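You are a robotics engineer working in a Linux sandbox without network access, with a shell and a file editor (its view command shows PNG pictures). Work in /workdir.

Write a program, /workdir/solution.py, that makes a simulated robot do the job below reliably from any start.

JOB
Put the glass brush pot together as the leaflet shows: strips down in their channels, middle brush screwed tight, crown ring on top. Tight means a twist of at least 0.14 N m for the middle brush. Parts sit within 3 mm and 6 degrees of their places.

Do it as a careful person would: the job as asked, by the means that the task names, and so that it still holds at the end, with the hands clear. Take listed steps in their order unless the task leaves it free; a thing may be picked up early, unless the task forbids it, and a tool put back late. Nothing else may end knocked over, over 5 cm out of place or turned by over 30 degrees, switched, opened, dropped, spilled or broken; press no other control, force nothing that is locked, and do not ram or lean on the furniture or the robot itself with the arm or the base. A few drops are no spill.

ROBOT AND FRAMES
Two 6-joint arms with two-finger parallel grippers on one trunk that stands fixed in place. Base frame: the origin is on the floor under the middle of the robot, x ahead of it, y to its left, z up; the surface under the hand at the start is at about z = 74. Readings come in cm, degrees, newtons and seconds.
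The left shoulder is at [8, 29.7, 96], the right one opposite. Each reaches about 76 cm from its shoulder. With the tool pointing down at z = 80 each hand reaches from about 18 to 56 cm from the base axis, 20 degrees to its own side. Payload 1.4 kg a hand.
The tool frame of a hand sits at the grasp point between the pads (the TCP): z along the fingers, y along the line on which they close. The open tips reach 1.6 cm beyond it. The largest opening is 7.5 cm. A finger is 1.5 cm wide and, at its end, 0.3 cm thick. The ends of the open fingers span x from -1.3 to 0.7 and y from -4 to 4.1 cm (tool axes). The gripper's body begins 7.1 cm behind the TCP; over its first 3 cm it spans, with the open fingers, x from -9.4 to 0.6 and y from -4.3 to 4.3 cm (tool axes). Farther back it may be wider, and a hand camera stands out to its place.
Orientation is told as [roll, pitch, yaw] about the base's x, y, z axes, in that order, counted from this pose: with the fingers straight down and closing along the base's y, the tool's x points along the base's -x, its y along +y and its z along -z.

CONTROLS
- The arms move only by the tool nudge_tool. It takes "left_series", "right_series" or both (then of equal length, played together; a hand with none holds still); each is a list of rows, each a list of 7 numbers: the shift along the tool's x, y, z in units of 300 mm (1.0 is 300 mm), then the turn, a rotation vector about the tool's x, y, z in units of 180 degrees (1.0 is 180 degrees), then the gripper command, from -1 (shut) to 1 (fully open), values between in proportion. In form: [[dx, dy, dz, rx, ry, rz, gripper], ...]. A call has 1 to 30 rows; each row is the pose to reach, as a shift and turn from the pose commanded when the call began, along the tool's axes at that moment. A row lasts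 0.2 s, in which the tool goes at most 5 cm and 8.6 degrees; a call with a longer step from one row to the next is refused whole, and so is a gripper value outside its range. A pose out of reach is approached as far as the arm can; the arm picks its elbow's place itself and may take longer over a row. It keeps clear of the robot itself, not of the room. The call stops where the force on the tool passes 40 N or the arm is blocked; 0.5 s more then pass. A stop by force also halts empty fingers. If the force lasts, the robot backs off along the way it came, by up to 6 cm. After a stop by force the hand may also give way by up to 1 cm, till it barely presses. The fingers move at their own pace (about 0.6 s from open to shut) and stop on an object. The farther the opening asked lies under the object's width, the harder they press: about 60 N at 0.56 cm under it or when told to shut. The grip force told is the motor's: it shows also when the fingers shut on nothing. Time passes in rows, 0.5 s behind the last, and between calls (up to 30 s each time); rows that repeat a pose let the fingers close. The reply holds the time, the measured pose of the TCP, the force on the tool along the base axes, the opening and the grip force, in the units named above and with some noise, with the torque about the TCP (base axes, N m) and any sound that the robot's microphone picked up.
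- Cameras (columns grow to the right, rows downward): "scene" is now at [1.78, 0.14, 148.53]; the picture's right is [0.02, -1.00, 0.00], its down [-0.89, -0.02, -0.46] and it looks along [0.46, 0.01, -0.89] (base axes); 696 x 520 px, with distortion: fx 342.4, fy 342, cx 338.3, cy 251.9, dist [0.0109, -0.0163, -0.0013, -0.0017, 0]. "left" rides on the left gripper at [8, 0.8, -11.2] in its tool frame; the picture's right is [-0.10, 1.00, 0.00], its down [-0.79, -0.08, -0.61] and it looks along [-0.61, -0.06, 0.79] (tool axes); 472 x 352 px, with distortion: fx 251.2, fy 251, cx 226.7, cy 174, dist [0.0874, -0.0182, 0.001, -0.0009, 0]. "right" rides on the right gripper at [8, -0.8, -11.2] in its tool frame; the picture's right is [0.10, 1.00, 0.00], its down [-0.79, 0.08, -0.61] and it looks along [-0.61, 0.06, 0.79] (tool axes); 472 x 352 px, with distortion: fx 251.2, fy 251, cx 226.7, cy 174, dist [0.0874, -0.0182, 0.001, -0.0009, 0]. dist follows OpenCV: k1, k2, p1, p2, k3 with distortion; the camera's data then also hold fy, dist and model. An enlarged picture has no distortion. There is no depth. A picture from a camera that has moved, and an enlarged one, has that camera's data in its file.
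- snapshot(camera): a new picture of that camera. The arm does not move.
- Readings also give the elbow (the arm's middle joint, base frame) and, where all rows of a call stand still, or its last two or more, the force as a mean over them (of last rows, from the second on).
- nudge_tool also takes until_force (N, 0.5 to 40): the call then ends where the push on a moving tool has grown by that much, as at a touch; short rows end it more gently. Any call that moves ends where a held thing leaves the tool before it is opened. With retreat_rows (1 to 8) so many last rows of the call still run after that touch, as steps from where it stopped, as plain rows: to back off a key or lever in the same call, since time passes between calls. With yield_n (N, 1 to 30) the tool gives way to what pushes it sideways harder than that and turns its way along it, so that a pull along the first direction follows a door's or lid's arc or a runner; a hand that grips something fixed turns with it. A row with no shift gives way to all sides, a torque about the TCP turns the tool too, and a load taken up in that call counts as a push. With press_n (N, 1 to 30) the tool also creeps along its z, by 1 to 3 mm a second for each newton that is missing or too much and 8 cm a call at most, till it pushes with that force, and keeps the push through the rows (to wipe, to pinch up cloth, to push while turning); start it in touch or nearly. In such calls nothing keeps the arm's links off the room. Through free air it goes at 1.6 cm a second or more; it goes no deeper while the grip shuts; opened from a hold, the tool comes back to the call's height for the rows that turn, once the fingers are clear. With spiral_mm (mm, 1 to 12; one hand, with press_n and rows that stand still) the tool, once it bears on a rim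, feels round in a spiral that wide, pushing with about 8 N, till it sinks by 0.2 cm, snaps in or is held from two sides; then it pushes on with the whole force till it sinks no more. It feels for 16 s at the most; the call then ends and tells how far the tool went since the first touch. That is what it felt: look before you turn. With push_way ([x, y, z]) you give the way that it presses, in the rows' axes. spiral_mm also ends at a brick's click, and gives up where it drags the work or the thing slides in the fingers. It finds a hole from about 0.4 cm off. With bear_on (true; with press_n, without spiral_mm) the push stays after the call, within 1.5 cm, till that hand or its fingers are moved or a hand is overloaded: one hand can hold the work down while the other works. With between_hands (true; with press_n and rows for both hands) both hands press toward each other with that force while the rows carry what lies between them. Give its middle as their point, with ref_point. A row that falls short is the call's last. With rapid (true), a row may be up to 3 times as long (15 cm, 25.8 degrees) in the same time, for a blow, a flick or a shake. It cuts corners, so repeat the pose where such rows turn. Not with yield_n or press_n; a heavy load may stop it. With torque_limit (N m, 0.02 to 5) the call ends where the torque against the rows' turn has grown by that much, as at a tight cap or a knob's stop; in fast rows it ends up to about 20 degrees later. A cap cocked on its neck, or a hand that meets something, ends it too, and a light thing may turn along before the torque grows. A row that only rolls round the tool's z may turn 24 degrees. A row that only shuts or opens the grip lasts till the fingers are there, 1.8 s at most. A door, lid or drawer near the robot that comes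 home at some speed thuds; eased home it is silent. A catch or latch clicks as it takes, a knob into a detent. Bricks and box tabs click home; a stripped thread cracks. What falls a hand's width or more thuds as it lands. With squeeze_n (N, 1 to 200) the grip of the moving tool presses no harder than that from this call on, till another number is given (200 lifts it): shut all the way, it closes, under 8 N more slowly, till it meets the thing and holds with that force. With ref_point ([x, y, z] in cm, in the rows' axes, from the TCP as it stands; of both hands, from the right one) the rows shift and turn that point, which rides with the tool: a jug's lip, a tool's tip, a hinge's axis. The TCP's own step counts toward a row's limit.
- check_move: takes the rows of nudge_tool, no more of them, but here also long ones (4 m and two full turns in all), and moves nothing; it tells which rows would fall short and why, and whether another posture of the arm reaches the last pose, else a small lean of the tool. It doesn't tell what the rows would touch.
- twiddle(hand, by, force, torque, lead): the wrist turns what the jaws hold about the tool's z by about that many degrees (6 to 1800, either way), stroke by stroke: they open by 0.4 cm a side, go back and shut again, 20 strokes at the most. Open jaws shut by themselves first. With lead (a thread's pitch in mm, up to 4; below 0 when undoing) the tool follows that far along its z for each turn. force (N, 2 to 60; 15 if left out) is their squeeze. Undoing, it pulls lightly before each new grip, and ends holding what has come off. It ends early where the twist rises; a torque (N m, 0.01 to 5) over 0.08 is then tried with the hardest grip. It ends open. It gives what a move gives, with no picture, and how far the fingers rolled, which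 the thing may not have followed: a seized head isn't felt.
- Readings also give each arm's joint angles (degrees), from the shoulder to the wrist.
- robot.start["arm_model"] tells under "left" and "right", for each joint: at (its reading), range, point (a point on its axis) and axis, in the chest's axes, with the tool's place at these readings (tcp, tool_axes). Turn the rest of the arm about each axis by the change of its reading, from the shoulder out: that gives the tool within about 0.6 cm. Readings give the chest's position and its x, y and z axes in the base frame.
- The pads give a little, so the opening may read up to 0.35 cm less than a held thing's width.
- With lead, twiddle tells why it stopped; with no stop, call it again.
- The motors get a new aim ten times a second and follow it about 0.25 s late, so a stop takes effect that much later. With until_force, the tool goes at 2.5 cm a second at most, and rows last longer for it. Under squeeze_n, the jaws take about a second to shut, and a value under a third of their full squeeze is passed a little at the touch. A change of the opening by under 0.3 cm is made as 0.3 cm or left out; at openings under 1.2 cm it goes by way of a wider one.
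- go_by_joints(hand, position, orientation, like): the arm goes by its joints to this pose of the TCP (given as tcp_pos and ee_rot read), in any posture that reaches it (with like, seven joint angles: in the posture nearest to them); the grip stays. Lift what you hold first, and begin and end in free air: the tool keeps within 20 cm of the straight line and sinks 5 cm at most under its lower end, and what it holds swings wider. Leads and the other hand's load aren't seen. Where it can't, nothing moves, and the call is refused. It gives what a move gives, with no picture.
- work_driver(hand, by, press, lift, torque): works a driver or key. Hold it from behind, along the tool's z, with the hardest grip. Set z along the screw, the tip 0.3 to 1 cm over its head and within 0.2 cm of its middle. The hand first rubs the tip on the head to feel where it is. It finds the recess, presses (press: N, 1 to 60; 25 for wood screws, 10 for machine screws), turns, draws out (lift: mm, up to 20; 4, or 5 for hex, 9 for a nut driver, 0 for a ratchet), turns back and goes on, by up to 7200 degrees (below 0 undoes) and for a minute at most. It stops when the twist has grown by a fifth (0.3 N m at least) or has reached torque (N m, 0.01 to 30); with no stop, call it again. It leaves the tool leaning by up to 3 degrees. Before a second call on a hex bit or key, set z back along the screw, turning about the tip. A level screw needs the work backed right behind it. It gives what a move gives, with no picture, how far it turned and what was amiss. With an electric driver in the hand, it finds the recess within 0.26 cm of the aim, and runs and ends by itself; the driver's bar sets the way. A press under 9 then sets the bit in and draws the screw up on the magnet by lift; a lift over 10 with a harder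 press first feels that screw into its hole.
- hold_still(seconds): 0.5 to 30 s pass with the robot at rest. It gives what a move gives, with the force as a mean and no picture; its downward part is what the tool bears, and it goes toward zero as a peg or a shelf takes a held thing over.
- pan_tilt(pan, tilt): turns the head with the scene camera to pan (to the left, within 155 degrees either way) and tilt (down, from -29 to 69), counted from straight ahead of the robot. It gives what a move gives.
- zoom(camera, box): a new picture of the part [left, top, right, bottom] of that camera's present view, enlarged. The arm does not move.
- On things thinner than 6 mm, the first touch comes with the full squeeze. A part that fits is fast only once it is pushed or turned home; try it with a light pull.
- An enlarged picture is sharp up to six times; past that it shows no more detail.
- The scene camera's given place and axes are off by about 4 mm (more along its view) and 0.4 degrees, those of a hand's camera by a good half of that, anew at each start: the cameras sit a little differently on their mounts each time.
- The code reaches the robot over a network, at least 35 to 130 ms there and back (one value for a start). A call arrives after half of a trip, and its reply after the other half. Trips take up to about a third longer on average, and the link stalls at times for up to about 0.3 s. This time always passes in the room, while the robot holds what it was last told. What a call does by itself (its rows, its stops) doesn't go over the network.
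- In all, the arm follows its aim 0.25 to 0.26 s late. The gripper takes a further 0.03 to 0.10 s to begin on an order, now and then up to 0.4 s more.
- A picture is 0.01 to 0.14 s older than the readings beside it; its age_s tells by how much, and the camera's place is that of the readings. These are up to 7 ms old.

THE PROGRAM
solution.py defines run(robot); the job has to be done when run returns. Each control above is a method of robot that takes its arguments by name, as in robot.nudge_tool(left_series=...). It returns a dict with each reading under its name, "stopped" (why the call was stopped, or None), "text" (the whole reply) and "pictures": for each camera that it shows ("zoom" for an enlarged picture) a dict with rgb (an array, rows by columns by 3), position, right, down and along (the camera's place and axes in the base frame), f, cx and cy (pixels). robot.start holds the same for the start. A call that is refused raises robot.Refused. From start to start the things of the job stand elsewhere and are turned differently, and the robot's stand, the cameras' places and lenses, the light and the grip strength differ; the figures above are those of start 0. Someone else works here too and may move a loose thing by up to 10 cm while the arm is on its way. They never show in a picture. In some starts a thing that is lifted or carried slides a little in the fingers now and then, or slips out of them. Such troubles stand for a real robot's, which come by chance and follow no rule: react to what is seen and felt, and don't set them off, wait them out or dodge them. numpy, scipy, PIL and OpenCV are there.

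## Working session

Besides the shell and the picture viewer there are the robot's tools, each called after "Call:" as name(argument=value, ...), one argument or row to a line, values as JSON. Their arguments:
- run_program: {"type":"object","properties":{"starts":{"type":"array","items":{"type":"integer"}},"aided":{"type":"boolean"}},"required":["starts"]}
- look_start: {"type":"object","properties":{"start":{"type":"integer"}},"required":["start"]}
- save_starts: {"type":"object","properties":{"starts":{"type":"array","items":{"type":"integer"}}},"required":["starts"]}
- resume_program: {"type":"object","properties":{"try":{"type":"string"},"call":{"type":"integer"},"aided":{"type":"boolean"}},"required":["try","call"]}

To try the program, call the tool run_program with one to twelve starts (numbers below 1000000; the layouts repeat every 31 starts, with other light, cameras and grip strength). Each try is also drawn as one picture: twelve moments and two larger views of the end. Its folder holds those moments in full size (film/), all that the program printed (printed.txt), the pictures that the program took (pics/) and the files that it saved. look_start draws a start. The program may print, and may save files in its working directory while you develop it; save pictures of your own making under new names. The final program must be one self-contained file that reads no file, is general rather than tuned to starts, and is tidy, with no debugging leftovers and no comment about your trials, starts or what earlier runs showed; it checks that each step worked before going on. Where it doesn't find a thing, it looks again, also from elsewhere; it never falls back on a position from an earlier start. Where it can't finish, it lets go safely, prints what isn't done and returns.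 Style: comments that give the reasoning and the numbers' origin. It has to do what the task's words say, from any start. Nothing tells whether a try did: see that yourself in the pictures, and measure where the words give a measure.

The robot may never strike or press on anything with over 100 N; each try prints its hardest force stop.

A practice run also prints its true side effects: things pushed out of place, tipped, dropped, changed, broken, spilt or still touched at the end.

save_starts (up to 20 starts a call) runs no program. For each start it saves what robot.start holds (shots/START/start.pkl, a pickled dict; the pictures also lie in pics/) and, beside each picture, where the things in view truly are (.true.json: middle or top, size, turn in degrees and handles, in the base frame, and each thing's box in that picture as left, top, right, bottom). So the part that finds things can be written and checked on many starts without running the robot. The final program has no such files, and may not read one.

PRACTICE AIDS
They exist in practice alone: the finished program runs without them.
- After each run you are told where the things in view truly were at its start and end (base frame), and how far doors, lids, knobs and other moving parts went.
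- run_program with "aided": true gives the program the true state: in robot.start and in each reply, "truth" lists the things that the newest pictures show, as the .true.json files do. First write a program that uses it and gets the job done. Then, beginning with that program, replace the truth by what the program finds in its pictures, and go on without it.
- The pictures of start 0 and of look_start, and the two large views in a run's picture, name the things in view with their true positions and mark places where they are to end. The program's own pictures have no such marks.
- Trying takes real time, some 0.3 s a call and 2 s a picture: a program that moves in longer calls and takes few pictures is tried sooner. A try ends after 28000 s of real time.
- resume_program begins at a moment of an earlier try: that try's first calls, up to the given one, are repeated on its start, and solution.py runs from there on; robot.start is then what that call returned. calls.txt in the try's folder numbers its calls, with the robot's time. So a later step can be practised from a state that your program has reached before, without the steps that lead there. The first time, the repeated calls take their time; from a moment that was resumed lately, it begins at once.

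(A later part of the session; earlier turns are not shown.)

```bash
cd /workdir && cat src/c_vision.py src/d_parts.py
```

```text
# ---------------------------------------------------------------- pictures and model fitting

def camera_pose(data):
    axes = Rotation.from_matrix(np.array([data["right"], data["down"], data["along"]]).T).as_matrix()
    return frame(axes, data["position"])


def white_balance(rgb):
    """Factors that take out a camera's colour cast: most of the room is grey."""
    pixels = np.reshape(rgb, (-1, 3)).astype(float)
    grey = pixels.mean(1, keepdims=True)
    plain = (np.ptp(pixels, axis=1) < 0.25 * grey[:, 0]) & (grey[:, 0] > 50) & (grey[:, 0] < 235)
    return np.median(grey[plain] / pixels[plain], 0) if plain.sum() > 100 else np.ones(3)


class Picture:
    """An enlarged (hence undistorted) picture, with the camera's best known pose."""

    def __init__(self, data, pose, balance, blockers):
        self.rgb = cv2.GaussianBlur(np.float32(data["rgb"] * balance), (0, 0), 0.7)
        self.focal, self.centre = data["f"], np.array([data["cx"], data["cy"]])
        self.size = np.array(self.rgb.shape[1::-1])
        self.pose = pose
        self.blockers = blockers  # balls of the robot that may stand in the view
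        self.lowest = 0.0         # what lies lower counts as hidden
        self.joints = self.play = None
        self.maps = {}

    @property
    def eye(self):
        return self.pose[:3, 3]

    def project(self, points):
        local = (points - self.eye) @ self.pose[:3, :3]
        return local[..., :2] / np.maximum(local[..., 2:], 1e-3) * self.focal + self.centre

    def rays(self, pixels):
        flat = (np.asarray(pixels, float) - self.centre) / self.focal
        return np.concatenate([flat, np.ones_like(flat[..., :1])], -1) @ self.pose[:3, :3].T

    def at_height(self, pixels, z):
        rays = self.rays(pixels)
        return self.eye + rays * (z - self.eye[2]) / np.minimum(rays[..., 2:], -1e-3)

    def scale(self, point):
        """Pixels per cm at that point."""
        return self.focal / max((point - self.eye) @ self.pose[:3, 2], 3.0)

    def shows(self, points):
        pixels = self.project(points)
        inside = ((pixels > 3) & (pixels < self.size - 4)).all(-1)
        return inside & (points[:, Z] > self.lowest) & ~blocked(self.eye, points, self.blockers)

    def hidden(self):
        """The pixels that the robot covers."""
        mask = np.zeros(self.rgb.shape[:2], np.uint8)
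        for ball in self.blockers:
            if (ball[:3] - self.eye) @ self.pose[:3, 2] > ball[3] + 1.5:
                centre = np.clip(self.project(ball[:3]), -1e4, 1e4).astype(int)
                cv2.circle(mask, tuple(centre.tolist()), int(ball[3] * self.scale(ball[:3])), 1, -1)
        return mask > 0

    def map(self, colour):
        if colour not in self.maps:
            self.maps[colour] = colour(self.rgb).astype(np.float32)
        return self.maps[colour]


def blocked(eye, points, balls):
    """Which points do the balls hide from the eye?"""
    reach = length(points - eye)[:, None]
    middles = balls[:, :3] - eye
    along = (points - eye) / reach @ middles.T
    aside = (middles ** 2).sum(1) - along ** 2
    return ((aside < balls[:, 3] ** 2) & (along > balls[:, 3] + 1.5) & (along < reach)).any(1)


def sample(image, pixels):
    pixels = pixels.astype(np.float32)
    return cv2.remap(image, pixels[..., 0], pixels[..., 1], cv2.INTER_LINEAR, borderMode=cv2.BORDER_REPLICATE)


def ramp(values, low, high):
    return np.clip((values - low) / (high - low), 0, 1)


# Colour maps, 0 to 1. They are ratios, so shade and exposure matter little; the lower ends lie
# above what the brown trays and the grey table reach under a colour cast.

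def redness(rgb):
    red, green = rgb[..., 0], np.maximum(rgb[..., 1], rgb[..., 2])
    glossy = ramp(red - green, 42, 75) * (rgb[..., 1] < 1.25 * rgb[..., 2])
    return np.maximum(ramp((red - green) / (red + green + 20), 0.17, 0.40), glossy)


def tealness(rgb):
    green = np.minimum(rgb[..., 1], rgb[..., 2] * 1.15)
    return ramp((green - rgb[..., 0]) / (green + rgb[..., 0] + 20), 0.08, 0.2) * (rgb[..., 2] < 1.35 * rgb[..., 1])


def brownness(rgb):
    red, green, blue = np.moveaxis(rgb, -1, 0)
    return ramp((red - blue) / (red + blue + 10), 0.10, 0.17) * (1 - redness(rgb)) * (red > 1.15 * green)


def yellowness(rgb):
    yellow = np.minimum(rgb[..., 0], rgb[..., 1] * 1.25)
    return ramp((yellow - rgb[..., 2]) / (yellow + rgb[..., 2] + 30), 0.2, 0.36)


def blueness(rgb):
    return ramp((rgb[..., 2] - rgb[..., 0]) / (rgb[..., 2] + rgb[..., 0] + 20), 0.12, 0.25) * (
        rgb[..., 2] > 1.2 * rgb[..., 1])


def blackness(rgb):
    return ramp(rgb.max(-1), 75, 35)


def bushiness(rgb):
    """Black, with the gaps between the middle brush's tufts filled: about 10 px in an enlarged picture of it."""
    return cv2.morphologyEx(blackness(rgb), cv2.MORPH_CLOSE, cv2.getStructuringElement(cv2.MORPH_ELLIPSE, (19, 19)))


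def brightness(rgb):
    return rgb.min(-1) / 255


def whiteness(rgb):
    return ramp(rgb.min(-1), 140, 190)


def bristliness(rgb):
    """White bristles on a light table differ from it only by their fine light and dark lines."""
    grey = rgb.mean(-1)
    plain = ramp(np.ptp(rgb, axis=-1) / (grey + 20), 0.3, 0.2)
    lines = abs(grey - cv2.GaussianBlur(grey, (0, 0), 1.6)) / (grey + 30) * cv2.erode(plain, np.ones((5, 5)))
    lines = cv2.GaussianBlur(lines, (0, 0), 2.5)
    grain = np.percentile(lines[plain > 0.9], 25) if (plain > 0.9).any() else 0
    return ramp(lines - 1.5 * grain, 0.002, 0.013) * plain


def lit_teal(rgb):
    """The pot's top faces catch more light than its walls."""
    return tealness(rgb) * rgb[..., 1] / 200


class Solid:
    """A convex body that knows its outline as seen from any side."""

    def __init__(self, corners, spacing=0.25):
        self.corners = np.array(corners, float)
        planes = ConvexHull(self.corners).equations
        self.planes = planes[np.unique(planes.round(4) + 0.0, axis=0, return_index=True)[1]]
        touches = abs(self.corners @ self.planes[:, :3].T + self.planes[:, 3]) < 1e-3
        marks = []
        for i, j in zip(*np.triu_indices(len(self.corners), 1)):
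            faces = np.flatnonzero(touches[i] & touches[j])
            if len(faces) == 2:
                edge = self.corners[j] - self.corners[i]
                count = max(1, round(length(edge) / spacing))
                marks += [(self.corners[i] + edge * (k + 0.5) / count, unit(edge), faces) for k in range(count)]
        self.points, self.tangents, self.faces = map(np.array, zip(*marks))

    def outline(self, eye):
        """Points on the outline, and there the direction out of the body, square to the sight line."""
        facing = self.planes[:, :3] @ eye + self.planes[:, 3] > 0
        on = facing[self.faces[:, 0]] != facing[self.faces[:, 1]]
        points = self.points[on]
        outward = unit(np.cross(self.tangents[on], points - eye))
        outward *= np.sign((outward * (points - self.corners.mean(0))).sum(1))[:, None]
        return points, outward

    def entry(self, eye, points):
        """Where sight lines enter the body (0 at the eye, 1 at the point); infinite if they miss it."""
        rate = (points - eye) @ self.planes[:, :3].T
        when = -(self.planes[:, :3] @ eye + self.planes[:, 3]) / np.where(abs(rate) < 1e-9, 1e-9, rate)
        enter, leave = np.where(rate < 0, when, -np.inf).max(1), np.where(rate >= 0, when, np.inf).min(1)
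        return np.where(enter < leave, enter, np.inf)


def joint_outline(eye, solids, screens=()):
    """The outline of several solids of one colour, less what other solids screen."""
    found = []
    for solid in solids:
        points, outward = solid.outline(eye)
        keep = np.ones(len(points), bool)
        for other in solids:
            if other is not solid:
                keep &= np.isinf(other.entry(eye, points + 0.1 * outward))
        for screen in screens:
            keep &= screen.entry(eye, points - 0.08 * outward) > 1
        found.append((points[keep], outward[keep]))
    return [np.vstack(column) for column in zip(*found)]


def find_edges(picture, colour, pixels, normals, reach):
    """Along each normal, where the colour map drops within reach (px), and whether it does at all."""
    step = max(reach / 12, 0.5)
    offsets = np.arange(-int(reach / step) - 3, int(reach / step) + 4) * step
    spots = pixels[:, None] + offsets[:, None] * normals[:, None]
    profile = sample(picture.map(colour), spots)
    drop = profile[:, :-4] - profile[:, 4:]
    offsets, rows = offsets[2:-2], np.arange(len(pixels))
    window = np.exp(-0.5 * (offsets / reach) ** 2)
    best = (drop * window).argmax(1)
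    found = drop[rows, best] > 0.1
    if step < 1 and colour is not bushiness:
        # The maps aren't linear in a blurred edge's mix, so the raw colours give the exact place.
        rgb = sample(picture.rgb, spots)
        drop = length(rgb[:, 1:-3] - rgb[:, 3:-1])
        best = np.where(abs(offsets - offsets[best][:, None]) <= 1.5, drop, -1).argmax(1)
    best = np.clip(best, 1, len(offsets) - 2)
    before, peak, after = (drop[rows, best + k] for k in (-1, 0, 1))
    between = np.clip(0.5 * (before - after) / np.minimum(before - 2 * peak + after, -1e-6), -0.5, 0.5)
    return offsets[best] + between * step, found


class Fit:
    """A model's pose and its covariance; per picture, where it is seen and how many edge points bear it out."""

    def __init__(self, pose, covariance, seen, tried, met):
        self.pose, self.covariance, self.seen, self.counts = pose, covariance, seen, met
        self.count, self.share = met.sum(), met.sum() / max(tried.sum(), 1)


def match_edges(model, picture, pose, reach):
    """For each colour of the model's outline: its points, the nearest edges, their normals, and how they count."""
    for colour, points, outward in model.outline(placed(inverse(pose), [picture.eye])[0]):
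        shown = picture.shows(placed(pose, points))
        if not shown.any():
            continue
        points, outward, world = points[shown], outward[shown] @ pose[:3, :3].T, placed(pose, points[shown])
        pixels = picture.project(world)
        # The outward direction is square to the edge in space, but not quite so in the picture.
        tangent = np.cross(outward, unit(world - picture.eye))
        normals = unit((picture.project(world + 0.01 * tangent) - pixels)[:, ::-1] * [1, -1])
        normals *= np.sign((normals * (picture.project(world + 0.01 * outward) - pixels)).sum(1))[:, None]
        span = max(reach * picture.scale(world.mean(0)), 2.5)
        offsets, found = find_edges(picture, colour, pixels, normals, span)
        yield points, pixels + normals * offsets[:, None], normals, found, span


def fit(model, pictures, expected, covariance, reach, start=None, slack=0.01):
    """Pull a model onto the edges in the pictures, looking within reach (cm) at first and its grain at last.

    Each camera after the first may stand about slack (cm) off its given place.
    """
    pose = expected if start is None else start
    offsets = np.zeros((len(pictures), 3))
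    prior = block_diag(np.linalg.inv(covariance), 1e4 * np.eye(3), np.eye(offsets.size - 3) / slack ** 2)
    for reach in [reach * 0.65 ** k for k in range(12) if reach * 0.65 ** k > model.grain] + [model.grain] * 2:
        matches = [(index, *match) for index, picture in enumerate(pictures)
                   for match in match_edges(model, picture, shift(*offsets[index]) @ pose, reach)]
        for _ in range(2):
            information, slope = prior.copy(), prior @ np.r_[to_twist(inverse(expected) @ pose), offsets.ravel()]
            tried, met = np.zeros((2, len(pictures)))
            for index, points, targets, normals, found, span in matches:
                picture, seen = pictures[index], shift(*offsets[index]) @ pose
                local = placed(inverse(picture.pose) @ seen, points)
                miss = ((picture.project(placed(seen, points)) - targets) * normals).sum(1)
                pull = np.c_[normals, -(normals * local[:, :2]).sum(1) / local[:, 2]]
                pull = pull * picture.focal / local[:, 2:] @ picture.pose[:3, :3].T
                jacobian = np.c_[pull @ pose[:3, :3], np.cross(points, pull @ pose[:3, :3]),
                                 np.kron(np.eye(len(pictures))[index], pull)]
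                # Cauchy weights; neighbours on one edge err alike, so six count as one.
                weight = found / (miss ** 2 + (span / 5) ** 2) / 6
                information += jacobian.T @ (jacobian * weight[:, None])
                slope += jacobian.T @ (weight * miss)
                tried[index] += len(points)
                met[index] += (found & (abs(miss) < 0.45 * span)).sum()
            step = -np.linalg.solve(information, slope)
            pose, offsets = pose @ from_twist(step[:6]), offsets + step[6:].reshape(-1, 3)
    return Fit(pose, np.linalg.inv(information)[:6, :6], shift(*offsets.T) @ pose, tried, met)


def search(model, pictures, expected, covariance, reach, tries, good):
    """Fit from the expected pose, then from others within its spread, until a share of good is borne out."""
    draws = np.random.default_rng(0).multivariate_normal(np.zeros(6), covariance, tries)
    draws[0] = 0
    best = None
    for draw in draws:
        found = fit(model, pictures, expected, covariance, reach, expected @ from_twist(draw))
        if best is None or found.share * found.count > best.share * best.count:
            best = found
        if best.share >= good and best.count >= 40:
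            break
    return best


class Skin:
    """A part's surface in one colour; the screen is a box of the part that may hide some of it."""

    def __init__(self, colour, blocks, spacing, worth=1.0, screen=None):
        self.colour, self.worth, self.screen = colour, worth, screen
        self.points, self.areas = (np.vstack(column).astype(np.float32)
                                   for column in zip(*(block.patches(spacing) for block in blocks)))
        self.area = length(self.areas).sum()


class Evidence:
    """What some pictures say for and against a part's being somewhere.

    unknown holds, per picture, the pixels that other things cover and that say nothing.
    """

    def __init__(self, part, pictures, unknown):
        self.part, self.pictures, self.unknown = part, pictures, unknown
        self.random = np.random.default_rng(0)
        self.gains = {}

    def gain(self, index, skin, blur):
        """Per pixel, what it is worth if the skin lies there. Blurred, it draws a search from farther off."""
        if (index, skin, blur) not in self.gains:
            picture = self.pictures[index]
            gain = np.where(self.unknown[index], -0.15, 2 * picture.map(skin.colour) - 1).astype(np.float32)
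            gain[[0, -1]] = gain[:, [0, -1]] = -0.15
            if blur:
                middle = picture.at_height(picture.size / 2, TABLE)
                gain = cv2.GaussianBlur(gain, (0, 0), max(blur * picture.scale(middle), 1)) + 0.3
< truncated lines 322-349 >
...ores.argmax(1)[order]]
        return poses

    def hunt(self, where, floor, seeds=3000, climbers=50):
        """Likely poses of a part that rests on a floor: seeds are thrown on its colour, and climb."""
        part, picture, skin, random = self.part, self.pictures[0], self.part.skins[0], self.random
        rows, columns = np.nonzero((picture.map(skin.colour) > 0.5) & where & ~self.unknown[0])
        if len(rows) < 10:
            return []
        poses = spin(Z, random.uniform(*part.headings, seeds)) @ random.choice(part.rests, seeds)
        poses[:, 2, 3] = floor - placed(poses, part.corners)[..., 2].min(-1)
        anchors = placed(poses, random.choice(skin.points, seeds)[:, None])[:, 0]
        poses[:, :3, 3] += picture.at_height(random.choice(np.c_[columns, rows], seeds), anchors[:, 2:]) - anchors

        def vary(poses, size):
            shape = poses.shape[:2] + (6,)
            twists = random.normal(size=shape) * (random.random(shape) < 0.5) * part.strides * size
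            poses = poses @ shift(*part.middle) @ from_twist(twists) @ shift(*-part.middle)
            # One picture can't tell the depth, so the part is slid along the sight line till it
            # rests on the floor. Two can, and it need only stay above the floor.
            height = placed(poses, part.corners)[..., 2].min(-1) - floor
            drop = height if len(self.pictures) == 1 else np.minimum(height + 0.3, 0)
            sights = placed(poses, [part.middle])[..., 0, :] - picture.eye
            poses[..., :3, 3] -= sights * (drop / sights[..., 2])[..., None]
            return poses

        return list(self.climb(poses, climbers, vary))

    def around(self, expected, covariance):
        """Likely poses of a part whose pose is known within a spread."""
        def vary(poses, size):
            return poses @ from_twist(0.3 * size * self.random.multivariate_normal(np.zeros(6), covariance, poses.shape[:-2]))

        return list(self.climb(vary(np.tile(expected, (600, 1, 1)), 4), 12, vary))

    def judge(self, poses, covariance, slack, expected=None):
        """Fit the outline from the best few poses that differ, and take what edges and colours bear out best."""
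        part, starts = self.part, []
        for pose in poses:
            if len(starts) < 5 and all(part.apart(pose, start) > 1.0 for start in starts):
                starts.append(pose)
        if expected is None:
            starts += [start @ twin for start in starts[:2] for twin in part.twins]
        fits = [fit(part, self.pictures, start if expected is None else expected, covariance, 0.5, start, slack)
                for start in starts]
        for found in fits:
            found.likeness = np.mean([self.likeness_in(index, seen[None]) for index, seen in enumerate(found.seen)])
            found.merit = found.likeness + 0.2 * found.share * found.count / len(self.pictures)
        return max(fits, key=lambda found: found.merit)


def shadow(picture, bodies, margin=0):
    """The pixels that convex bodies, each given by its corners, cover."""
    mask = np.zeros(picture.rgb.shape[:2], np.uint8)
    for corners in bodies:
        if ((corners - picture.eye) @ picture.pose[:3, 2]).min() > 3:
            pixels = np.clip(picture.project(corners), -1e4, 1e4)
            cv2.fillConvexPoly(mask, cv2.convexHull(pixels.round().astype(np.int32)), 1)
    return cv2.dilate(mask, np.ones((2 * margin + 1,) * 2)) > 0

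# ---------------------------------------------------------------- the things, measured on enlarged pictures

ALL_ROUND = spin(Z, np.arange(0, 360, 10))


def flat_outline(eye, points, normals):
    """Outline of a level face, from its edge points and the directions out of the face."""
    outward = unit(np.cross(np.cross(normals, UP), points - eye))
    return points, outward * np.sign((outward * normals).sum(1))[:, None]


def circle(radius, z, angles):
    """Edge points of a level circle; a radius below zero makes it a hole's edge."""
    around = spin(Z, angles)[:, :3, 0]
    return around * abs(radius) + z * UP, around * np.sign(radius)


class Pot:
    """Origin in the middle of the rim, x toward one of the six channels."""
    RIM = 87.1
    SLOT = 6.75    # radius of a channel's slot, which is 0.5 deep and 2.5 wide
    FLOOR = -11.4
    POST = 3.2     # top of the post
    grain = 0.09
    blocks = [tube(6.2, 7.8, -12.8, 0), tube(-8.8, 8.8, -12.8, FLOOR), tube(-0.6, 0.6, FLOOR, POST)]

    def __init__(self):
        edges = [circle(7.8, 0, np.arange(0, 60, 3.0)), circle(-7.4, 0, np.linspace(15, 45, 10))]
        # Half a channel's top face, as (from, to, outward, points): the slot's back and side,
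        # the lip's two faces and end, and the channel's outer side.
        for start, end, normal, count in [
                ((7.0, 0.15), (7.0, 1.05), (-1, 0), 4), ((6.68, 1.25), (6.9, 1.25), (0, -1), 2),
                ((6.2, 0.98), (6.2, 1.42), (-1, 0), 3), ((6.5, 0.95), (6.5, 1.12), (1, 0), 2),
                ((6.37, 0.8), (6.37, 0.8), (0, -1), 1), ((6.35, 1.56), (7.05, 1.56), (0, 1), 4)]:
            points = np.c_[np.linspace(start, end, count), np.zeros(count)]
            normals = np.tile((*normal, 0), (count, 1))
            edges += [(points * (1, side, 1), normals * (1, side, 1)) for side in (1, -1)]
        six = spin(Z, np.arange(0, 360, 60))
        self.edges = [placed(six, np.vstack(column)).reshape(-1, 3) for column in zip(*edges)]
        self.rim = circle(7.8, 0, np.arange(0, 360, 30))[0]
        self.corners = tube(0, 7.8, self.FLOOR, 0).corners()

    def outline(self, eye):
        return [(lit_teal, *flat_outline(eye, *self.edges))]


class Grips:
    """Ways to hold a part: the tool's poses in the part's frame, the widths held, and what speaks against each.

    A pinch is (frame, width, cost): the fingers close along the frame's y, and lean about it.
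    """

    def __init__(self, part, pinches, leans):
        # The fingertips, whose middle is at x = -0.1, pass the pinched spot by 0.7 or, where that is too deep, 0.35.
        poses, widths, costs = map(np.array, zip(*[
            (spot @ spin(Y, lean) @ TOOL_DOWN @ spin(Z, flip) @ shift(0.1, 0, past - FINGERTIP), width, cost + more)
            for spot, width, cost in pinches for lean in leans for flip in (0, 180) for past, more in ((0.7, 0), (0.35, 1))]))
        free = room(part.blocks, placed_balls(poses, hand_balls(widths + 0.3)), floor=-np.inf) > 0
        self.poses, self.widths, self.costs = poses[free], widths[free], costs[free]
        # Which two grips two hands can have at once, roughly: every fifth ball stands for the hand.
        hands = placed_balls(self.poses, hand_balls(self.widths + 2.4)[:, ::5]).astype(np.float32)
        self.partners = np.array([ball_gap(hand, hands) > 2.2 for hand in hands])


class Part:
    """A thing that is searched for and may be gripped.

    blocks are its shape as an obstacle, balls its shape as a load, skins its colours, rests the
    attitudes that it may be found in, and strides how far a search steps (cm, rad; its own axes).
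    seats are its places in the pot's frame; it meets the pot at entry cm above them, and may be
    let go from drop cm above them. A likeness under faint (square cm) is no sign of it, a clear
    view bears out the share clear of its outline, and watched_from is the range of elevations
    from which it is best seen going in.
    """
    count = 1
    floor = TABLE + 0.2  # between the bare table and a tray's floor
    headings = (0, 360)
    grain = 0.09             # how closely its outline follows the model's
    twins = ()               # other poses, in its own frame, in which it looks much the same
    turns = np.eye(4)[None]  # turns about its z that make no difference

    def __init__(self):
        self.corners = np.vstack([block.corners() for block in self.blocks])
        self.corners = self.corners[ConvexHull(self.corners).vertices]
        self.middle = (self.corners.min(0) + self.corners.max(0)) / 2

    def apart(self, pose, other):
        """By how many cm two poses of the part differ, at the corner where it is most."""
        corners = self.corners * ((0, 0, 1) if len(self.turns) > 1 else 1)
        return length(placed(pose, corners) - placed(other, corners)).max()


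class Strip(Part):
    """Origin at the blade's tip, z toward the head, x along the bristles."""
    name, count = "strip", 6
    BLADE = Block((-0.2, -1.2, 0), (0.2, 1.2, 11.4))
    HEAD = Block((-0.52, -1.17, 11.38), (0.74, 1.17, 13.0))
    BRISTLES = Block((0.25, -0.95, 1.7), (2.9, 0.95, 10.1))
    blocks = [BLADE, HEAD, BRISTLES]
    balls = np.vstack([beads((0, y, 0.5), (0, y, 10.5), 0.5, 9) for y in (-0.7, 0.7)] + [
        beads((0.15, -0.5, 12.2), (0.15, 0.5, 12.2), 0.85, 2), beads((1.8, 0, 2.7), (1.8, 0, 9.1), 1.2, 5)])
    # On either edge, on its bristles or its back, propped up half way between, or upright.
    rests = np.concatenate([spin(Y, 90) @ spin(Z, [0, 0, 0, 90, 90, 90, 270, 270, 270, 180, 45, 135, 225, 315]),
                            spin(Y, 20) @ spin(Z, [0, 90, 180, 270])])
    strides = np.array([0.3, 0.3, 1.2, 0.07, 0.07, 0.3])
    twins = [shift(z=13.0) @ spin(X, 180), spin(Z, 90), spin(Z, -90)]
    seats = spin(Z, np.arange(0, 360, 60)) @ shift(Pot.SLOT, 0, Pot.FLOOR) @ spin(Z, 180)
    entry, drop, capture = -Pot.FLOOR, 6.0, (0.08, 0.18)
    leeway = spread((0.05, 0.05, 1.5), 0.3)
    faint, clear, watched_from = 3.0, 0.9, (25, 50)

    def __init__(self):
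        super().__init__()
        tip = Block((-0.09, -0.85, 0), (0.09, 0.85, 0.01)).corners()[::2]
        self.solids = [Solid(np.vstack([tip, Block((-0.2, -1.2, 0.8), (0.2, 1.2, 11.4)).corners()])),
                       Solid(self.HEAD.corners())]
        self.tufts = Solid(np.vstack([Block((0.21, -0.75, 1.7), (0.3, 0.75, 10.1)).corners()[[0, 1, 4, 5]],
                                      Block((2.8, -1.15, 1.5), (2.9, 1.15, 10.2)).corners()]))
        self.skins = [Skin(redness, [self.BLADE, self.HEAD], 0.95, screen=self.BRISTLES),
                      Skin(bristliness, [self.BRISTLES], 1.4, worth=0.5, screen=self.BLADE)]
        # By the head, either way; else by the blade's edges, or by its back and the bristles' ends.
        pinches = [(shift(0.11, 0, 12.25) @ spin(Z, 90), 1.3, 0.0), (shift(0.11, 0, 12.25), 2.4, 0.0)]
        for z in (9.0, 6.0, 3.0):
            pinches += [(shift(z=z), 2.4, 1.0), (shift(1.35, 0, z) @ spin(Z, 90), 3.1, 2.0)]
        self.grips = Grips(self, pinches, np.arange(-180, 180, 15))

    def outline(self, eye):
        return [(redness, *joint_outline(eye, self.solids, [self.tufts]))]


class Brush(Part):
    """Origin at the mouth of its bore, z toward the knob."""
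    name, turns = "middle brush", ALL_ROUND
    KNOB, STEM, BRISTLES = tube(-1.52, 1.52, 12.4, 15.4), tube(-1.15, 1.15, 0, 12.4), tube(-2.52, 2.52, 0.7, 11.3)
    blocks = [KNOB, STEM, BRISTLES]
    balls = np.vstack([beads((0, 0, 2.5), (0, 0, 9.7), 2.6, 4), [(0, 0, 1.0, 1.1), (0, 0, 13.9, 1.7)]])
    rests = spin(Y, [90, 90, 0])
    strides = np.array([0.5, 0.5, 0.7, 0.12, 0.12, 0.0])
    THREAD = 0.4  # it comes to rest this far above its seat, and is screwed the rest of the way
    seats = ALL_ROUND @ shift(z=Pot.FLOOR)
    entry, drop, capture = Pot.POST - Pot.FLOOR, 4.0, (0.15, 0.15)
    leeway = spread((0.05, 0.05, 1.0), 0.2)
    faint, clear, grain, watched_from = 12.0, 0.6, 0.25, (5, 30)

    def __init__(self):
        super().__init__()
        self.knob, self.stem, self.bristles = (Solid(block.corners()) for block in self.blocks)
        self.skins = [Skin(yellowness, [self.KNOB], 1.0, worth=3.0), Skin(blackness, [self.BRISTLES], 1.6)]
        self.grips = Grips(self, [(shift(z=14.0), 3.0, 0.0)], np.arange(0, 120, 15))

    def outline(self, eye):
        return [(yellowness, *joint_outline(eye, [self.knob], [self.bristles, self.stem])),
                (bushiness, *joint_outline(eye, [self.stem, self.bristles], [self.knob]))]


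class Ring(Part):
    """Origin in the middle of its top face."""
    name, turns = "crown ring", ALL_ROUND
    blocks = [tube(5.4, 8.3, -3.1, 0)]
    balls = np.c_[circle(6.85, -1.55, np.arange(0, 360, 15))[0], np.full(24, 1.6)]
    rests = np.eye(4)[None]
    floor = TABLE + 0.4
    strides = np.array([1.5, 1.5, 0.0, 0.0, 0.0, 0.0])
    seats = ALL_ROUND @ shift(z=1.9)
    entry, drop, capture = 2.6, 0.0, (0.15, 0.15)
    leeway = spread((0.3, 0.3, 0.6), (3, 3, 1))
    faint, clear, watched_from = 25.0, 0.55, (25, 50)

    def __init__(self):
        super().__init__()
        # Both edges of the top face are chamfered by 0.4.
        self.edges = [np.vstack(column) for column in
                      zip(*(circle(radius, -0.4, np.arange(0, 360, 3.0)) for radius in (8.3, -5.4)))]
        self.skins = [Skin(whiteness, [tube(5.6, 8.1, -0.01, 0)], 1.2),
                      Skin(whiteness, [tube(3.5, 5.0, -0.31, -0.3), tube(8.7, 9.5, -0.31, -0.3)], 1.5, worth=-0.7)]
        self.grips = Grips(self, [(shift(6.85, 0, -0.9) @ spin(Z, 90), 2.9, 0.0)], np.arange(-50, 51, 10))

    def outline(self, eye):
        return [(brightness, *flat_outline(eye, *self.edges))]


class Tray(Part):
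    """Origin on the table under its middle; y is its longer way, on which the fittings stand."""
    rests = np.eye(4)[None]
    strides = np.array([2.0, 2.0, 0.0, 0.0, 0.0, 0.15])

    def __init__(self, fittings):
        floor = Block((-12, -14, 0), (12, 14, 0.4))
        rims = [Block((-12, y - 0.3, 0), (12, y + 0.3, 0.9)) for y in (-13.7, 13.7)]
        rims += [Block((x - 0.3, -14, 0), (x + 0.3, 14, 0.9)) for x in (-11.7, 11.7)]
        self.blocks = [floor] + rims + fittings
        self.fittings = fittings
        super().__init__()
        self.rim = Solid(Block((-12, -14, 0.2), (12, 14, 0.7)).corners(), 0.6)
        self.skins = [Skin(brownness, [Block((-12, -14, 0.5), (12, 14, 0.51))], 2.0),
                      Skin(bristliness, fittings, 1.2, worth=3.0)]

    def outline(self, eye):
        return [(brownness, *self.rim.outline(eye))]


class Leaflet(Part):
    """A white board that leans back; origin in the middle of its foot, y away from the reader."""
    LEAN = spin(X, -27.5)
    blocks = [Block((-21, 0, 0), (21, 0.5, 29.7)).at(LEAN)]
    rests = np.eye(4)[None]
    headings = (-130, -50)
    strides = np.array([3.0, 3.0, 0.0, 0.0, 0.0, 0.1])

    def __init__(self):
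        super().__init__()
        beside = [Block((-21, 0, -3), (21, 0.01, -0.5)), Block((-24, 0, 0), (-21.5, 0.01, 15)),
                  Block((21.5, 0, 0), (24, 0.01, 15))]
        self.skins = [Skin(whiteness, self.blocks, 2.0),
                      Skin(whiteness, [block.at(self.LEAN) for block in beside], 2.0, worth=-1.0)]


POT, STRIP, BRUSH, RING, LEAFLET = Pot(), Strip(), Brush(), Ring(), Leaflet()
STRIP_TRAY = Tray([Block((x - 1.6, y - 0.6, 0.4), (x + 1.6, y + 0.6, 4.4)) for x in (-6.9, 0, 6.9) for y in (-3.7, 7.8)])
RING_TRAY = Tray([Block((-6.5, -9.9, 0.4), (-5.5, -8.9, 5.4))])
```

```bash
cd /workdir && sed -n 318,352p src/c_vision.py; cat src/e_rig.py
```

```text
            gain[[0, -1]] = gain[:, [0, -1]] = -0.15
            if blur:
                middle = picture.at_height(picture.size / 2, TABLE)
                gain = cv2.GaussianBlur(gain, (0, 0), max(blur * picture.scale(middle), 1)) + 0.3
            self.gains[index, skin, blur] = gain
        return self.gains[index, skin, blur]

    def likeness_in(self, index, poses, blur=0):
        """For each pose, the square cm that have the colour they should have, less those that haven't."""
        picture, total = self.pictures[index], 0
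        eyes = placed(inverse(poses), [picture.eye]).astype(np.float32)
        for skin in self.part.skins:
            sights = eyes - skin.points
            area = np.maximum(np.einsum("...i,...i", sights, skin.areas), 0) / length(eyes)
            if skin.screen is not None:
                area *= ~skin.screen.hides(skin.points, sights)
            local = placed((inverse(picture.pose) @ poses).astype(np.float32), skin.points)
            pixels = local[..., :2] / np.maximum(local[..., 2:], 1) * picture.focal + picture.centre
            total = total + skin.worth * (area * sample(self.gain(index, skin, blur), pixels)).sum(-1)
        return total

    def likeness(self, poses, blur=0):
        return np.mean([self.likeness_in(index, poses, blur) for index in range(len(self.pictures))], 0)

    def climb(self, poses, climbers, vary):
        """The better ones of many poses climb by ever smaller random steps; gives them with the best first."""
        poses = poses[np.argsort(-self.likeness(poses, 0.2))[:climbers]]
        for step in range(16):
            trials = np.concatenate([poses[:, None], vary(np.repeat(poses[:, None], 13, 1), 0.88 ** step)], 1)
            scores = self.likeness(trials.reshape(-1, 4, 4), 0.2 if step < 7 else 0).reshape(len(poses), -1)
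            order = np.argsort(-scores.max(1))
            poses = trials[order, scores.argmax(1)[order]]
        return poses

    def hunt(self, where, floor, seeds=3000, climbers=50):

# ---------------------------------------------------------------- what stands where

PLATE = Block((-20, -41, 60), (16.5, 41, 89.3))  # the robot's own, on which its arms stand
MAST = tube(-5, 5, 89, 160)


class Thing:
    """A part at a place."""

    def __init__(self, part, pose, doubt=0.0):
        self.part, self.pose = part, pose
        self.doubt = doubt   # 0 to 1: how poorly the pictures bore the pose out

    @property
    def blocks(self):
        return [block.at(self.pose) for block in self.part.blocks]

    @property
    def corners(self):
        return placed(self.pose, self.part.corners)


class Bench:
    """All that is known of the table."""

    def __init__(self):
        self.pot = None
        self.furniture = []  # trays and leaflet
        self.cloth = []      # blocks
        self.loose = []
        self.seated = []

    def blocks(self, without=None, loose=True):
        things = ([self.pot] if self.pot else []) + self.furniture + self.seated + self.loose * loose
        return [PLATE, MAST] + self.cloth + [b for thing in things if thing is not without for b in thing.blocks]

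    def in_pot(self, thing):
        return length((placed(thing.pose, [thing.part.middle])[0] - self.pot.pose[:3, 3])[:2]) < 7.8

    def covered(self, picture, without=None):
        """The pixels in which nothing new is to be looked for."""
        bodies = [PLATE.corners(), self.pot.corners]
        for thing in self.furniture:
            bodies += [block.at(thing.pose).corners() for block in getattr(thing.part, "fittings", thing.part.blocks)]
        for thing in self.loose + self.seated:
            if thing is not without:
                bodies += [block.corners() for block in thing.blocks]
        return shadow(picture, bodies, 1) | picture.hidden()


# ---------------------------------------------------------------- moving and looking

class Rig:
    """The robot: its cameras, and the moves of its arms."""

    def __init__(self, robot, bench):
        self.robot, self.bench = robot, bench
        self.left, self.right = self.arms = Arm("left", robot.start), Arm("right", robot.start)
        self.lenses = robot.start["pictures"]
        self.balances = {name: white_balance(lens["rgb"]) for name, lens in self.lenses.items()}
        self.head = camera_pose(self.lenses["scene"])
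        self.random = np.random.default_rng(0)

    def other(self, arm):
        return self.right if arm is self.left else self.left

    def bodies(self, arms):
        return np.vstack([arm.balls(arm.joints, load=arm.load) for arm in arms])

    def picture(self, arm, points, margin):
        """An enlarged picture of the points, by the arm's camera or (arm is None) the head's."""
        name, pose = (arm.name, arm.camera(arm.joints, arm.play)) if arm else ("scene", self.head)
        lens = self.lenses[name]
        size = np.array(np.shape(lens["rgb"])[1::-1])
        local = placed(inverse(pose), points)
        depth = np.maximum(local[:, 2:], 3)
        flat = np.clip(np.vstack([local[:, :2] - margin, local[:, :2] + margin]) / np.vstack([depth, depth]), -1.1, 1.1)
        square = (flat ** 2).sum(1, keepdims=True)
        pixels = flat * (1 + lens["dist"][0] * square + lens["dist"][1] * square ** 2) * lens["f"]
        pixels = np.clip(pixels + (lens["cx"], lens["cy"]), 0, size)
        half = size * np.clip((np.ptp(pixels, axis=0) / size).max(), 1 / 6, 1) / 2
        middle = np.clip((pixels.min(0) + pixels.max(0)) / 2, half, size - half)
        box = [int(value) for value in np.r_[middle - half, middle + half]]
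        data = self.robot.zoom(camera=name, box=box)["pictures"]["zoom"]
        picture = Picture(data, pose, self.balances[name], np.vstack([a.balls(a.joints) for a in self.arms]))
        if arm:
            picture.joints, picture.play = arm.joints, arm.play
        return picture

    def send(self, arm, path, **options):
        """Follow a path of joint angles in one call, and tell why it stopped early, if it did."""
        if np.isnan(path).any():
            raise Setback("the way is out of reach")
        twists = to_twist(inverse(arm.as_read(arm.aim)) @ arm.as_read(np.asarray(path)))
        grip = 2 * arm.opening / OPEN - 1
        rows = [[*(twist[:3] / 30), *(twist[3:] / np.pi), grip] for twist in twists]
        try:
            reply = self.robot.nudge_tool(**{arm.name + "_series": np.round(rows, 6).tolist()}, **options)
        except self.robot.Refused as why:
            raise Setback(f"a move was refused ({why})") from why
        for each in self.arms:
            each.read(reply)
        # After a stop the robot takes back its command to where the hand is.
        arm.aim = arm.joints.copy() if reply["stopped"] else np.array(path[-1])
        for each in self.arms:
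            # Nothing that is held here is thinner than a strip's blade, 0.4.
            if each.part and each.gap < 0.2:
                part, each.part = each.part, None
                raise Setback(f"the {part.name} slipped out of the {each.name} hand")
        return reply["stopped"]

    def glide(self, arm, way, pace, **options):
        """Go along a way (joints for shares from 0 to 1), at most pace cm and twice as many degrees a row."""
        poses = arm.as_read(way(np.linspace(0, 1, 21)))
        cm, degrees = distance(poses[:-1], poses[1:])
        if np.isnan(cm).any():
            raise Setback("the way is out of reach")
        if pace > 4:
            options["rapid"] = True
        # The first and the last two rows are shorter, so that the soft arm doesn't swing.
        steps = np.r_[1 / 3, 2 / 3, np.ones(max(int(20 * max(cm.max(), degrees.max() / 2) / pace) - 1, 0)), 2 / 3, 1 / 3]
        path = way(np.cumsum(steps) / steps.sum())
        # A call takes 30 rows, and a rotation vector tells no more than half a turn.
        for piece in np.array_split(path, max(len(path) // 30, int(degrees.sum() / 170)) + 1):
            stopped = self.send(arm, piece, **options)
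            if stopped:
                return stopped
        return None

    def line(self, arm, tool, pace=2.0, **options):
        """Straight to a true pose of the tool, keeping up the lead that the command has over the joints."""
        start, lead = arm.links(arm.joints)[3], arm.aim - arm.joints
        return self.glide(arm, lambda shares: arm.solve(between(start, tool, shares)) + lead, pace, **options)

    def reach(self, arm, tool, tolerance, pace=2.0):
        """Go straight there, and then lead the soft joints on till the readings have arrived.

        The tolerance (cm) holds along the axes, and at the origin, of the held part or else of the tool.
        """
        stopped = self.line(arm, tool, pace)
        spot = arm.grasp if arm.part else np.eye(4)
        for _ in range(6):
            miss = to_twist(inverse(tool @ spot) @ arm.tool @ spot)
            if stopped or length(miss[:3]) > 2.0:
                raise Setback(f"the {arm.name} arm is held back")
            if (abs(miss[:3]) < tolerance).all() and np.degrees(length(miss[3:])) < 1.0:
                break
            # Joints that stick and slip overshoot a full correction.
            stopped = self.send(arm, [arm.aim + 0.7 * (arm.solve(tool, arm.play) - arm.joints)])

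    def grip(self, arm, opening, **options):
        arm.opening = float(np.clip(opening, 0, OPEN))
        self.send(arm, [arm.aim], **options)

    def clearance(self, arm, joints, blocks):
        """For each posture, the least gap to the blocks, to the arm's own links and to the other arm."""
        balls = arm.balls(joints, max(arm.gap, arm.opening), arm.load)
        gaps = np.minimum(room(blocks, balls), own_gap(balls))
        return np.minimum(gaps, ball_gap(balls, self.bodies([self.other(arm)])))

    def travel(self, arm, goal, margin=2.5, blocks=None):
        """Go to a posture round all obstacles, in legs that are straight in the joints."""
        blocks = self.bench.blocks() if blocks is None else blocks
        for stop in self.route(arm, goal, margin, blocks):
            start = arm.aim.copy()
            stopped = self.glide(arm, lambda shares: start + np.outer(shares, stop - start), 4 if arm.part else 8)
            if stopped:
                raise Setback(f"the {arm.name} arm was stopped on its way ({stopped})")
            # Where the robot bends a row round itself, its command parts from the aim without a word.
            # In free air the joints come to rest about the command, so they draw the aim back to it.
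            arm.aim += 0.5 * (arm.joints - arm.aim)

    def route(self, arm, goal, margin, blocks):
        """The shortest way over a net of postures, whose legs are tested only when they are needed."""
        ends = np.array([arm.joints, goal])
        if abs(ends[0] - ends[1]).max() < 0.5:
            return []

        def gaps(joints):
            return self.clearance(arm, joints, blocks)

        # An end may lie nearer to things than the margin; the gap asked for then grows from there.
        end_gaps, end_tools = gaps(ends) - 0.15, arm.as_read(ends)

        def is_clear(joints):
            cm, degrees = distance(end_tools[:, None], arm.as_read(joints))
            return gaps(joints) >= np.minimum((end_gaps[:, None] + 0.12 * cm + 0.02 * degrees).min(0), margin)

        def leg_is_clear(a, b):
            return is_clear(np.linspace(a, b, int(abs(a - b) @ REACH_PER_DEGREE / 2.5) + 3)).all()

        if leg_is_clear(*ends):
            return [goal]
        for count in (40, 150):
            steps = self.random.normal(0, 4, (count, 1, 3)) + self.random.uniform(0, 16, (count, 1, 1)) * UP
            near = joints_for(inverse(arm.foot) @ shift(*np.moveaxis(steps, -1, 0)) @ end_tools).reshape(-1, 6)
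            mixed = ends[0] + self.random.random((2 * count, 6)) * (ends[1] - ends[0])
            nodes = np.vstack([near, mixed + self.random.normal((0, -15, -10, 0, 0, 0), 22, mixed.shape)])
            nodes = nodes[joint_room(nodes) > 3]
            nodes = np.vstack([ends, nodes[is_clear(nodes)]])
            costs = length((nodes[:, None] - nodes) * REACH_PER_DEGREE) + 6
            costs[0, 1] = costs[1, 0] = np.inf
            passed = set()
            for _ in range(2 * count):
                before, way = dijkstra(costs, indices=1, return_predecessors=True)[1], [0]
                while way[-1] not in (1, -9999):
                    way.append(before[way[-1]])
                if way[-1] != 1:
                    break
                for a, b in zip(way, way[1:]):
                    if (a, b) not in passed and not leg_is_clear(nodes[a], nodes[b]):
                        costs[a, b] = costs[b, a] = np.inf
                        break
                    passed.add((a, b))
                else:
                    return nodes[way[1:]]
        raise Setback(f"no free way for the {arm.name} arm")

    def park(self, margin=2.5, blocks=None):
        # The hand that is farther out on its own side goes first, and leaves room for the other.
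        for arm in sorted(self.arms, key=lambda arm: -arm.side * arm.tool[Y, 3]):
            self.travel(arm, arm.parked, margin, blocks)

    def viewpoints(self, arm, points, cm, elevation):
        """Random postures from which the arm's camera sees most of the points past its own fingers.

        Gives the postures, the camera's places and the share of the points seen.
        """
        def draw(low, high):
            return self.random.uniform(low, high, 5000)

        cameras = (shift(*points.mean(0)) @ spin(Z, draw(0, 360)) @ spin(Y, 90 + draw(*elevation)) @ shift(z=-draw(*cm))
                   @ spin(Z, draw(0, 360)) @ spin(X, draw(-22, 0)) @ spin(Y, draw(-20, 20)))
        joints = arm.solve(cameras @ inverse(arm.mount))
        reached = joint_room(joints) > 5
        joints, cameras = joints[reached], cameras[reached]
        local = placed(inverse(cameras), points)
        # The picture reaches 41 degrees to the sides and 33 up and down.
        seen = (abs(local[..., :2]) < local[..., 2:] * (0.82, 0.62)).all(-1)
        fingers = placed_balls(inverse(arm.mount), hand_balls(arm.gap))
        seen &= ~blocked(np.zeros(3), local.reshape(-1, 3), fingers).reshape(seen.shape)
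        shares = seen.mean(1)
        good = shares > 0.75 * shares.max(initial=1e-3)
        return joints[good], cameras[good, :3, 3], shares[good]

    def go_to_best(self, arm, postures, scores, margin, blocks, in_view=None):
        """Go to the best posture that is in the clear and leaves the head its view of some points."""
        postures = postures[np.argsort(-scores)[:250]]
        postures = postures[self.clearance(arm, postures, blocks) > margin]
        if in_view is not None:
            hiding = [blocked(self.head[:3, 3], in_view, balls + [0, 0, 0, 0.5]).any() for balls in arm.balls(postures)]
            postures = postures[np.argsort(hiding, kind="stable")]
        for posture in postures[:3]:
            try:
                self.route(arm, posture, margin, blocks)
            except Setback:
                continue
            return self.travel(arm, posture, margin, blocks)
        raise Setback(f"the {arm.name} camera finds no place to look from")
```

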